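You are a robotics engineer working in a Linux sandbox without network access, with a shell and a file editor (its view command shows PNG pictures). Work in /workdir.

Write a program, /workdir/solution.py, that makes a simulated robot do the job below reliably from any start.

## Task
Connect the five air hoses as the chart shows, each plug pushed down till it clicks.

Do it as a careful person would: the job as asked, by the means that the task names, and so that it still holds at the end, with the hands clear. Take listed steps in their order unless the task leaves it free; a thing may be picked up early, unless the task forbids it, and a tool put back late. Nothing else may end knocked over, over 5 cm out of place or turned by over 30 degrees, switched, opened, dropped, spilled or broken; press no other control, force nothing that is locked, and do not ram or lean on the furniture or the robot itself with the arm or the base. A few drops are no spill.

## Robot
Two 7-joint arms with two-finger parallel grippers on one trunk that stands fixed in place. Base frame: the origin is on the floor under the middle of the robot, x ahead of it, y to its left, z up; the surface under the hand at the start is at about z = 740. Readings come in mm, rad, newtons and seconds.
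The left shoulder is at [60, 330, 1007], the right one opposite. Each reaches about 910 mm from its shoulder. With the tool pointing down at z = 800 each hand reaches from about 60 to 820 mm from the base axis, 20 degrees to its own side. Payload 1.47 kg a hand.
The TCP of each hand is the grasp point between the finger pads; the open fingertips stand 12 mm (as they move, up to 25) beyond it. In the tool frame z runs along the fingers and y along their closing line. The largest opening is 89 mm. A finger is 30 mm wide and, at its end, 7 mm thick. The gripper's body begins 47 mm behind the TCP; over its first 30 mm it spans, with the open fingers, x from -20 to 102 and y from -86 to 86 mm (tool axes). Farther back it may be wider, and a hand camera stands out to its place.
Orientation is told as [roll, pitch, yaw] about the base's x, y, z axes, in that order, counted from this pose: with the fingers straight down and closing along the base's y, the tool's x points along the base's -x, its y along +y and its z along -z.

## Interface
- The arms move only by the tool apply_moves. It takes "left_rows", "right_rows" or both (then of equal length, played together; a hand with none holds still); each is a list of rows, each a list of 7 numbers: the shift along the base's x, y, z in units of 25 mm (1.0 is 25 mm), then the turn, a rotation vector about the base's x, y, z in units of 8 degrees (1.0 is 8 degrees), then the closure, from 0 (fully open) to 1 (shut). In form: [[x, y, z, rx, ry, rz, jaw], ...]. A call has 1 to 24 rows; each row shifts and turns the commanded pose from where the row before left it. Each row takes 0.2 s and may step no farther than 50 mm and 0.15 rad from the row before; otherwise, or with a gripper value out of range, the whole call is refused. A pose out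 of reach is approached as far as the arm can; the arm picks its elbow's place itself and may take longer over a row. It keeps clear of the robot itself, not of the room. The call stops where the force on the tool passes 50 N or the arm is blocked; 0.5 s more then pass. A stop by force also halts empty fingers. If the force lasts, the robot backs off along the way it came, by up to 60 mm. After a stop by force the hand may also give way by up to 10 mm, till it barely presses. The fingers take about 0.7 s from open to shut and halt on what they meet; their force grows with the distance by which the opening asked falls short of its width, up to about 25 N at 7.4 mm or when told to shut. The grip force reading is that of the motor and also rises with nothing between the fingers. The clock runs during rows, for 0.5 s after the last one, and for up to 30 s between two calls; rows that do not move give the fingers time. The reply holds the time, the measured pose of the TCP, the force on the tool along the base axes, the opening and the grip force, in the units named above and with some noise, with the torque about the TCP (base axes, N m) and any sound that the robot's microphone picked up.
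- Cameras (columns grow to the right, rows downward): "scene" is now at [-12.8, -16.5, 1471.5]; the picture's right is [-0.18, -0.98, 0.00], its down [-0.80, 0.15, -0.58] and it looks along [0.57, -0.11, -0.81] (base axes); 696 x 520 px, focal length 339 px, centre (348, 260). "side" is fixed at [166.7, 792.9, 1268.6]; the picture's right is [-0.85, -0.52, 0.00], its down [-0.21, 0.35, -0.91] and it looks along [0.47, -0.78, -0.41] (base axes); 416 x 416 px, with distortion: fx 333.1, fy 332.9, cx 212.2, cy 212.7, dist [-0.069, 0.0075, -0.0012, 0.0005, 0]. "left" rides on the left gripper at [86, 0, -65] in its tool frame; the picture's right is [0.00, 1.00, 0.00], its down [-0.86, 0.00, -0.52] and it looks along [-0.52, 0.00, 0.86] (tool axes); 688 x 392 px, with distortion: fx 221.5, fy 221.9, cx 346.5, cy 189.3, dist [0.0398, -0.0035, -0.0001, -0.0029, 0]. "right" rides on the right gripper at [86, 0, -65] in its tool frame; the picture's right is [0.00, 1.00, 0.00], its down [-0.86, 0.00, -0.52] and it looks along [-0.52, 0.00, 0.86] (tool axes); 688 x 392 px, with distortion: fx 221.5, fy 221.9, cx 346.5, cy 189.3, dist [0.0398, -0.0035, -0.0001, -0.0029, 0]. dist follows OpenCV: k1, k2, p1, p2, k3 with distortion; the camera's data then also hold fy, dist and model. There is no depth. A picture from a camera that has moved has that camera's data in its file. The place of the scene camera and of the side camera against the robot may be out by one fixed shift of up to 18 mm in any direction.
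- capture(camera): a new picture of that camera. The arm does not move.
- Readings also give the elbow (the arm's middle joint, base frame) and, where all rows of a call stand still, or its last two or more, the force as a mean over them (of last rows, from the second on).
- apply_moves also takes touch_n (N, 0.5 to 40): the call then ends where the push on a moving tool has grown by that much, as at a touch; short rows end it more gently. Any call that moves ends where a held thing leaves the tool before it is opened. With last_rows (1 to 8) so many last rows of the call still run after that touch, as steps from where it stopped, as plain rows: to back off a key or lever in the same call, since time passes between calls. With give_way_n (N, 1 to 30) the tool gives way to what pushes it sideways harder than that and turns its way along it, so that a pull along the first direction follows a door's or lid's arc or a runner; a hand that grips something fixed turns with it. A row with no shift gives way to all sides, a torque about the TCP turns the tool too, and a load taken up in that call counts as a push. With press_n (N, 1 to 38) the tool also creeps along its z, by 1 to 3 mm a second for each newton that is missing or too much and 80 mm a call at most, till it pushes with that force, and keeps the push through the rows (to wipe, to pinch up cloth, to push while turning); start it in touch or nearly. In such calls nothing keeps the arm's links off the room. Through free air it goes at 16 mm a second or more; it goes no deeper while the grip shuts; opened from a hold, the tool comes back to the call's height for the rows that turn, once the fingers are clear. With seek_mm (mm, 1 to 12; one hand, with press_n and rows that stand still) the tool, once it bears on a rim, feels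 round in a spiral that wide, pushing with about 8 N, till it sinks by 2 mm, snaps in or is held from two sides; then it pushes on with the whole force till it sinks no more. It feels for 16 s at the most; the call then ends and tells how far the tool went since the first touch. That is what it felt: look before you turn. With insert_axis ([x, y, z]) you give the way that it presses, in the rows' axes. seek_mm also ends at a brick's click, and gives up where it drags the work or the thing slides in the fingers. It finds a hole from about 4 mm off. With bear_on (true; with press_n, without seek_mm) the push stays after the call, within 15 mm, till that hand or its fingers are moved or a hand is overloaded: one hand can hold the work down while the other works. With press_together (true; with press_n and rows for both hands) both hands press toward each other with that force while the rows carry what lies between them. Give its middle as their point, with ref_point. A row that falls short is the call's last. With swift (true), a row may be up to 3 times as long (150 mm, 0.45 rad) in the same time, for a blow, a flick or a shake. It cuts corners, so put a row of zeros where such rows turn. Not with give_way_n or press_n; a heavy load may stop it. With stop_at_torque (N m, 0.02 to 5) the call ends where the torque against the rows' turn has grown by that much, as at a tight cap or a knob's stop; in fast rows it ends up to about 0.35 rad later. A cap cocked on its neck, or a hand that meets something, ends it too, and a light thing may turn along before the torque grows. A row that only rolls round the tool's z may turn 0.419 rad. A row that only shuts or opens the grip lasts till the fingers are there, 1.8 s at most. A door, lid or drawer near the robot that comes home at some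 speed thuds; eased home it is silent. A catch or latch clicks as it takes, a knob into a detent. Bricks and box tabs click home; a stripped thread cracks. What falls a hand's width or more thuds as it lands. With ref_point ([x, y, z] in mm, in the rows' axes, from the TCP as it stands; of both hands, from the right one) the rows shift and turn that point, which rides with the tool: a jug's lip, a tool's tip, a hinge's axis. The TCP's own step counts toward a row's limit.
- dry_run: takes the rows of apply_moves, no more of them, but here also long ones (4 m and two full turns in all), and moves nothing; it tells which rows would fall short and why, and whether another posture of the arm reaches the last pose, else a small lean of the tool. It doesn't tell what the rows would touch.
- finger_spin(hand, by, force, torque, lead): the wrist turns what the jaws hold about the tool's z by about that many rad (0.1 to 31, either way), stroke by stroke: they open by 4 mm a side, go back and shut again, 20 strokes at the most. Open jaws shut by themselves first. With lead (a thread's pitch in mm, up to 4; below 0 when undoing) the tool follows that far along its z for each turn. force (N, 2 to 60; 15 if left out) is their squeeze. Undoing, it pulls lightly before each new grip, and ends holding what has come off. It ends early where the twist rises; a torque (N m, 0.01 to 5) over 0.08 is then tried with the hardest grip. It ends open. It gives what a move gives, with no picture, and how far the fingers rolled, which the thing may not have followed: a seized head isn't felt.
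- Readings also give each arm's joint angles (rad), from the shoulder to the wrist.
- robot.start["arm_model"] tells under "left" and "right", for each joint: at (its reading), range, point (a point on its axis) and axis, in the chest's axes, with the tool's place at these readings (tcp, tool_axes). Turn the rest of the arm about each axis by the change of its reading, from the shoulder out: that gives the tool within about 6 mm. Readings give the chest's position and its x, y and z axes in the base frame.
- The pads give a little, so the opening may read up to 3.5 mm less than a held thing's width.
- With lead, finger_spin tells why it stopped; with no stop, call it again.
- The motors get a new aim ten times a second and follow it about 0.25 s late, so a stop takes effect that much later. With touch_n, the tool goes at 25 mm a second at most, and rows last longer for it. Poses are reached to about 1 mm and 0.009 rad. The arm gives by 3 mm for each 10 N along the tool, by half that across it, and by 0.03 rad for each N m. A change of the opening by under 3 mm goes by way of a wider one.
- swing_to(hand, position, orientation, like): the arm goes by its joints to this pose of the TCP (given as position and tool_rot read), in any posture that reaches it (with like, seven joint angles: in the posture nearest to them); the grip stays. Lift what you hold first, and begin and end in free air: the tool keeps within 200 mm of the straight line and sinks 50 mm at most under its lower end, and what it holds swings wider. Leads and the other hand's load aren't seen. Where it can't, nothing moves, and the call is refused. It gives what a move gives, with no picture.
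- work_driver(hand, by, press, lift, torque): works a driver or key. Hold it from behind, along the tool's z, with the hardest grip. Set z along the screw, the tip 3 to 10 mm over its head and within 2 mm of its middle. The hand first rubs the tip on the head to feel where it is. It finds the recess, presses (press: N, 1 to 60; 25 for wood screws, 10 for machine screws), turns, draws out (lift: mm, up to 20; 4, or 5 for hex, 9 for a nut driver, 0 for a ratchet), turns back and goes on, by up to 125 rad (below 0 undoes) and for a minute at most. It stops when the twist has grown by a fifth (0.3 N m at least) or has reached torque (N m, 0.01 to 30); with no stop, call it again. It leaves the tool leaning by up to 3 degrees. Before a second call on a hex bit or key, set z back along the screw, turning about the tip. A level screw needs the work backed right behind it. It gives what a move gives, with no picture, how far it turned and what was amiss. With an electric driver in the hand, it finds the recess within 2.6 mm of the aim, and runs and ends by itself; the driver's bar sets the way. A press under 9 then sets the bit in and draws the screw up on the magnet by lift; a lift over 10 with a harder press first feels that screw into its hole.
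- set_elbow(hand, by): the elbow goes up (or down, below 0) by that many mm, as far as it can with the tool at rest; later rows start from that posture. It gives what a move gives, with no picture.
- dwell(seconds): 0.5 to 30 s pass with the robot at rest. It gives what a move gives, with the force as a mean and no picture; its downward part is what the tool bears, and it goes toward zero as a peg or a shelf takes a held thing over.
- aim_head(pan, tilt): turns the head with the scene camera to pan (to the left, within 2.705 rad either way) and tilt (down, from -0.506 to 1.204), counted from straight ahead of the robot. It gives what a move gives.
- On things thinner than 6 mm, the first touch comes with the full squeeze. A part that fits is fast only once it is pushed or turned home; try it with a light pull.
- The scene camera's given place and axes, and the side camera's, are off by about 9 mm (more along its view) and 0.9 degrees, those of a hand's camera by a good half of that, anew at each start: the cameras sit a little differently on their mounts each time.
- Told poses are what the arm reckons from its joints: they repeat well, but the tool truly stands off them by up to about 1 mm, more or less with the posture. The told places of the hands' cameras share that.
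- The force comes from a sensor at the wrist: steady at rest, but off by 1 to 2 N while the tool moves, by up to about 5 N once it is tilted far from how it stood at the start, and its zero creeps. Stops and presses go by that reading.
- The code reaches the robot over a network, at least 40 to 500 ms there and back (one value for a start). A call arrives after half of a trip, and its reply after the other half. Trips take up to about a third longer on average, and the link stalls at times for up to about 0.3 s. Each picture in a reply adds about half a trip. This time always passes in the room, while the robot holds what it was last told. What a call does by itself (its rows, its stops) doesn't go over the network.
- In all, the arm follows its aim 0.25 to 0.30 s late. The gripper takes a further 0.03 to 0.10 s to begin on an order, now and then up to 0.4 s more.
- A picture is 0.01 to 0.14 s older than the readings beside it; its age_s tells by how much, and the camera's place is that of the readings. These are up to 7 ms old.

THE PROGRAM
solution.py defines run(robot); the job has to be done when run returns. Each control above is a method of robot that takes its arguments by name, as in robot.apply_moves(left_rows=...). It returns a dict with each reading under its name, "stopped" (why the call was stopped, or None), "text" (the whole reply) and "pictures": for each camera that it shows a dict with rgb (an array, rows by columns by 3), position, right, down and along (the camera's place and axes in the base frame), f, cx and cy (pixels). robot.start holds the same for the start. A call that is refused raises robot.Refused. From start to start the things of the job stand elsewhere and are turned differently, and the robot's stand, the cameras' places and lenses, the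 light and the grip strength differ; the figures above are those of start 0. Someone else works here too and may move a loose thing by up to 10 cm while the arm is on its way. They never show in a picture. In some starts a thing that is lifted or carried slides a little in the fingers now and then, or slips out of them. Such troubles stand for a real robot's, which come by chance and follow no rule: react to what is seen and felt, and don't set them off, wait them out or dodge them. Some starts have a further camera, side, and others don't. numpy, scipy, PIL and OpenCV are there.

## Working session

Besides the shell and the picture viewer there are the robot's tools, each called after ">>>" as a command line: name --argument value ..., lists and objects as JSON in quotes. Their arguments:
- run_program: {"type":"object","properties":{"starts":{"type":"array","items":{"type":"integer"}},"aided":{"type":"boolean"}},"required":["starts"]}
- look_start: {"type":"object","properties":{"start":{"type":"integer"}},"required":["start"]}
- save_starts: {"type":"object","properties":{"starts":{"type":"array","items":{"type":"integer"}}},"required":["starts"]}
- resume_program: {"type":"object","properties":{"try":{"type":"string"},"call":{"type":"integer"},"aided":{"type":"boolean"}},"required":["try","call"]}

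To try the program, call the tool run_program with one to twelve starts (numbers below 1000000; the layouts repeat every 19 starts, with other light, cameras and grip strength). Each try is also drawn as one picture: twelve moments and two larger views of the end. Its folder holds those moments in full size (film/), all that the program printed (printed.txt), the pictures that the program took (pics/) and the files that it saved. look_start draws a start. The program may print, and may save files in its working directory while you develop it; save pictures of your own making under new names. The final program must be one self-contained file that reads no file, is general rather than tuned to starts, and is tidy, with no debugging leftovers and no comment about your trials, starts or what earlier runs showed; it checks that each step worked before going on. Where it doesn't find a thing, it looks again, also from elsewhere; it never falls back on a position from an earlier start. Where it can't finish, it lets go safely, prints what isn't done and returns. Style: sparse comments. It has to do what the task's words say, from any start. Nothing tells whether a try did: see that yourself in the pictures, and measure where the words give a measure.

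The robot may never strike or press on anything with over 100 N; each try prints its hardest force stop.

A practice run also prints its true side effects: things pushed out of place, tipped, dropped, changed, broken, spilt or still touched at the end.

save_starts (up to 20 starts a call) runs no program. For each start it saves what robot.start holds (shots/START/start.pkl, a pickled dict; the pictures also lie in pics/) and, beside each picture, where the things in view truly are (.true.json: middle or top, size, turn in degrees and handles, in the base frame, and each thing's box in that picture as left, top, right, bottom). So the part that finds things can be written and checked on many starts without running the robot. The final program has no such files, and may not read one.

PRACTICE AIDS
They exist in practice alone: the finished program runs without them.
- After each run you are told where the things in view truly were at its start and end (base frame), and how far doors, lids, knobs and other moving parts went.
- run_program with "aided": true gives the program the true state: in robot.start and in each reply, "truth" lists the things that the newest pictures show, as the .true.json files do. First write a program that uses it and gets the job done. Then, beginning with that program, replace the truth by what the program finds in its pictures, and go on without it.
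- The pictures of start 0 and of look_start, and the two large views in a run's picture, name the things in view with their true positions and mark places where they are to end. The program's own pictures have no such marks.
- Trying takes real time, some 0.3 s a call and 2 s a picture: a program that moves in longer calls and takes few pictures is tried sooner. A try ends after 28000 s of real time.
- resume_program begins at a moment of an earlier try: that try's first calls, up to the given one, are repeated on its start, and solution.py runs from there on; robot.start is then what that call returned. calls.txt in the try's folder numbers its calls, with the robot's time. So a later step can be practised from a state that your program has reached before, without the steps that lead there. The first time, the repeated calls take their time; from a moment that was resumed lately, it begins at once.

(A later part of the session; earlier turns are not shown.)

View /workdir/v/final_1916.png

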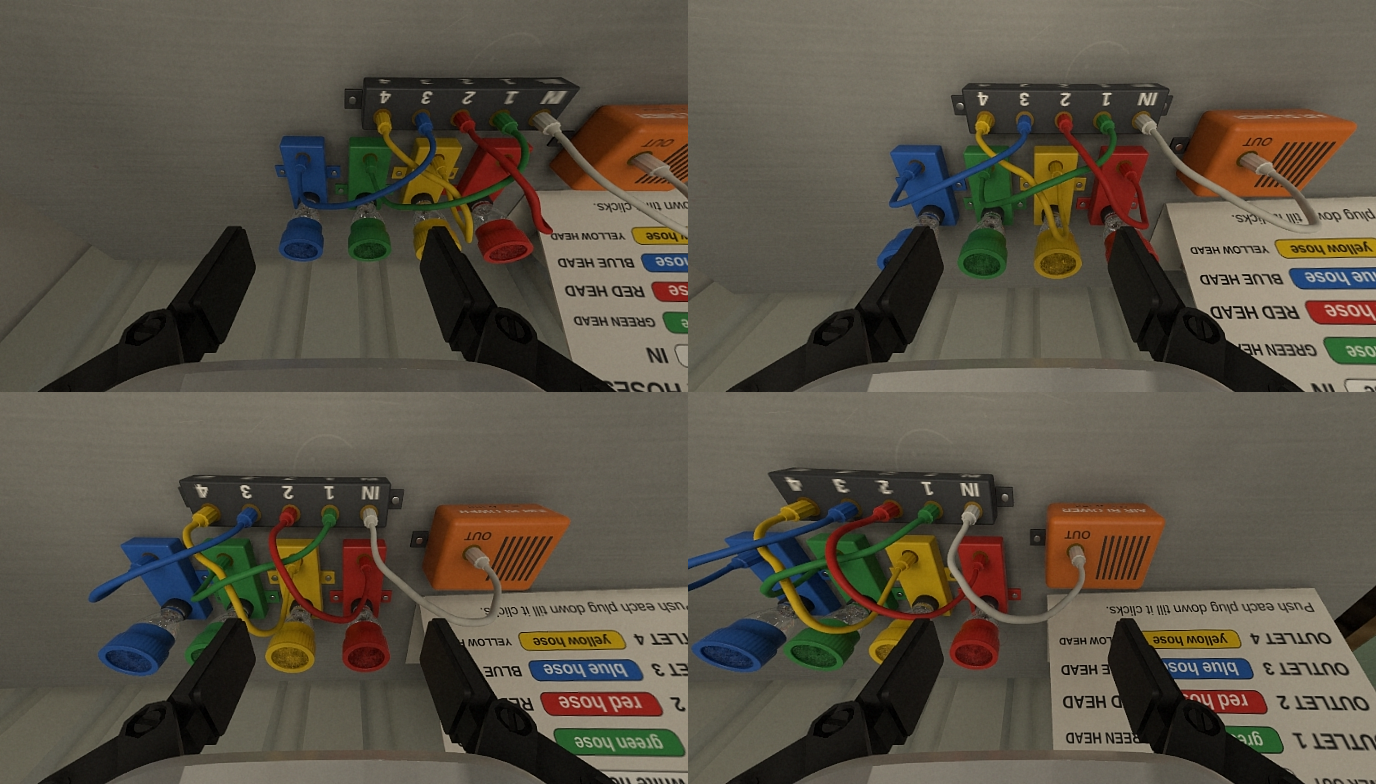

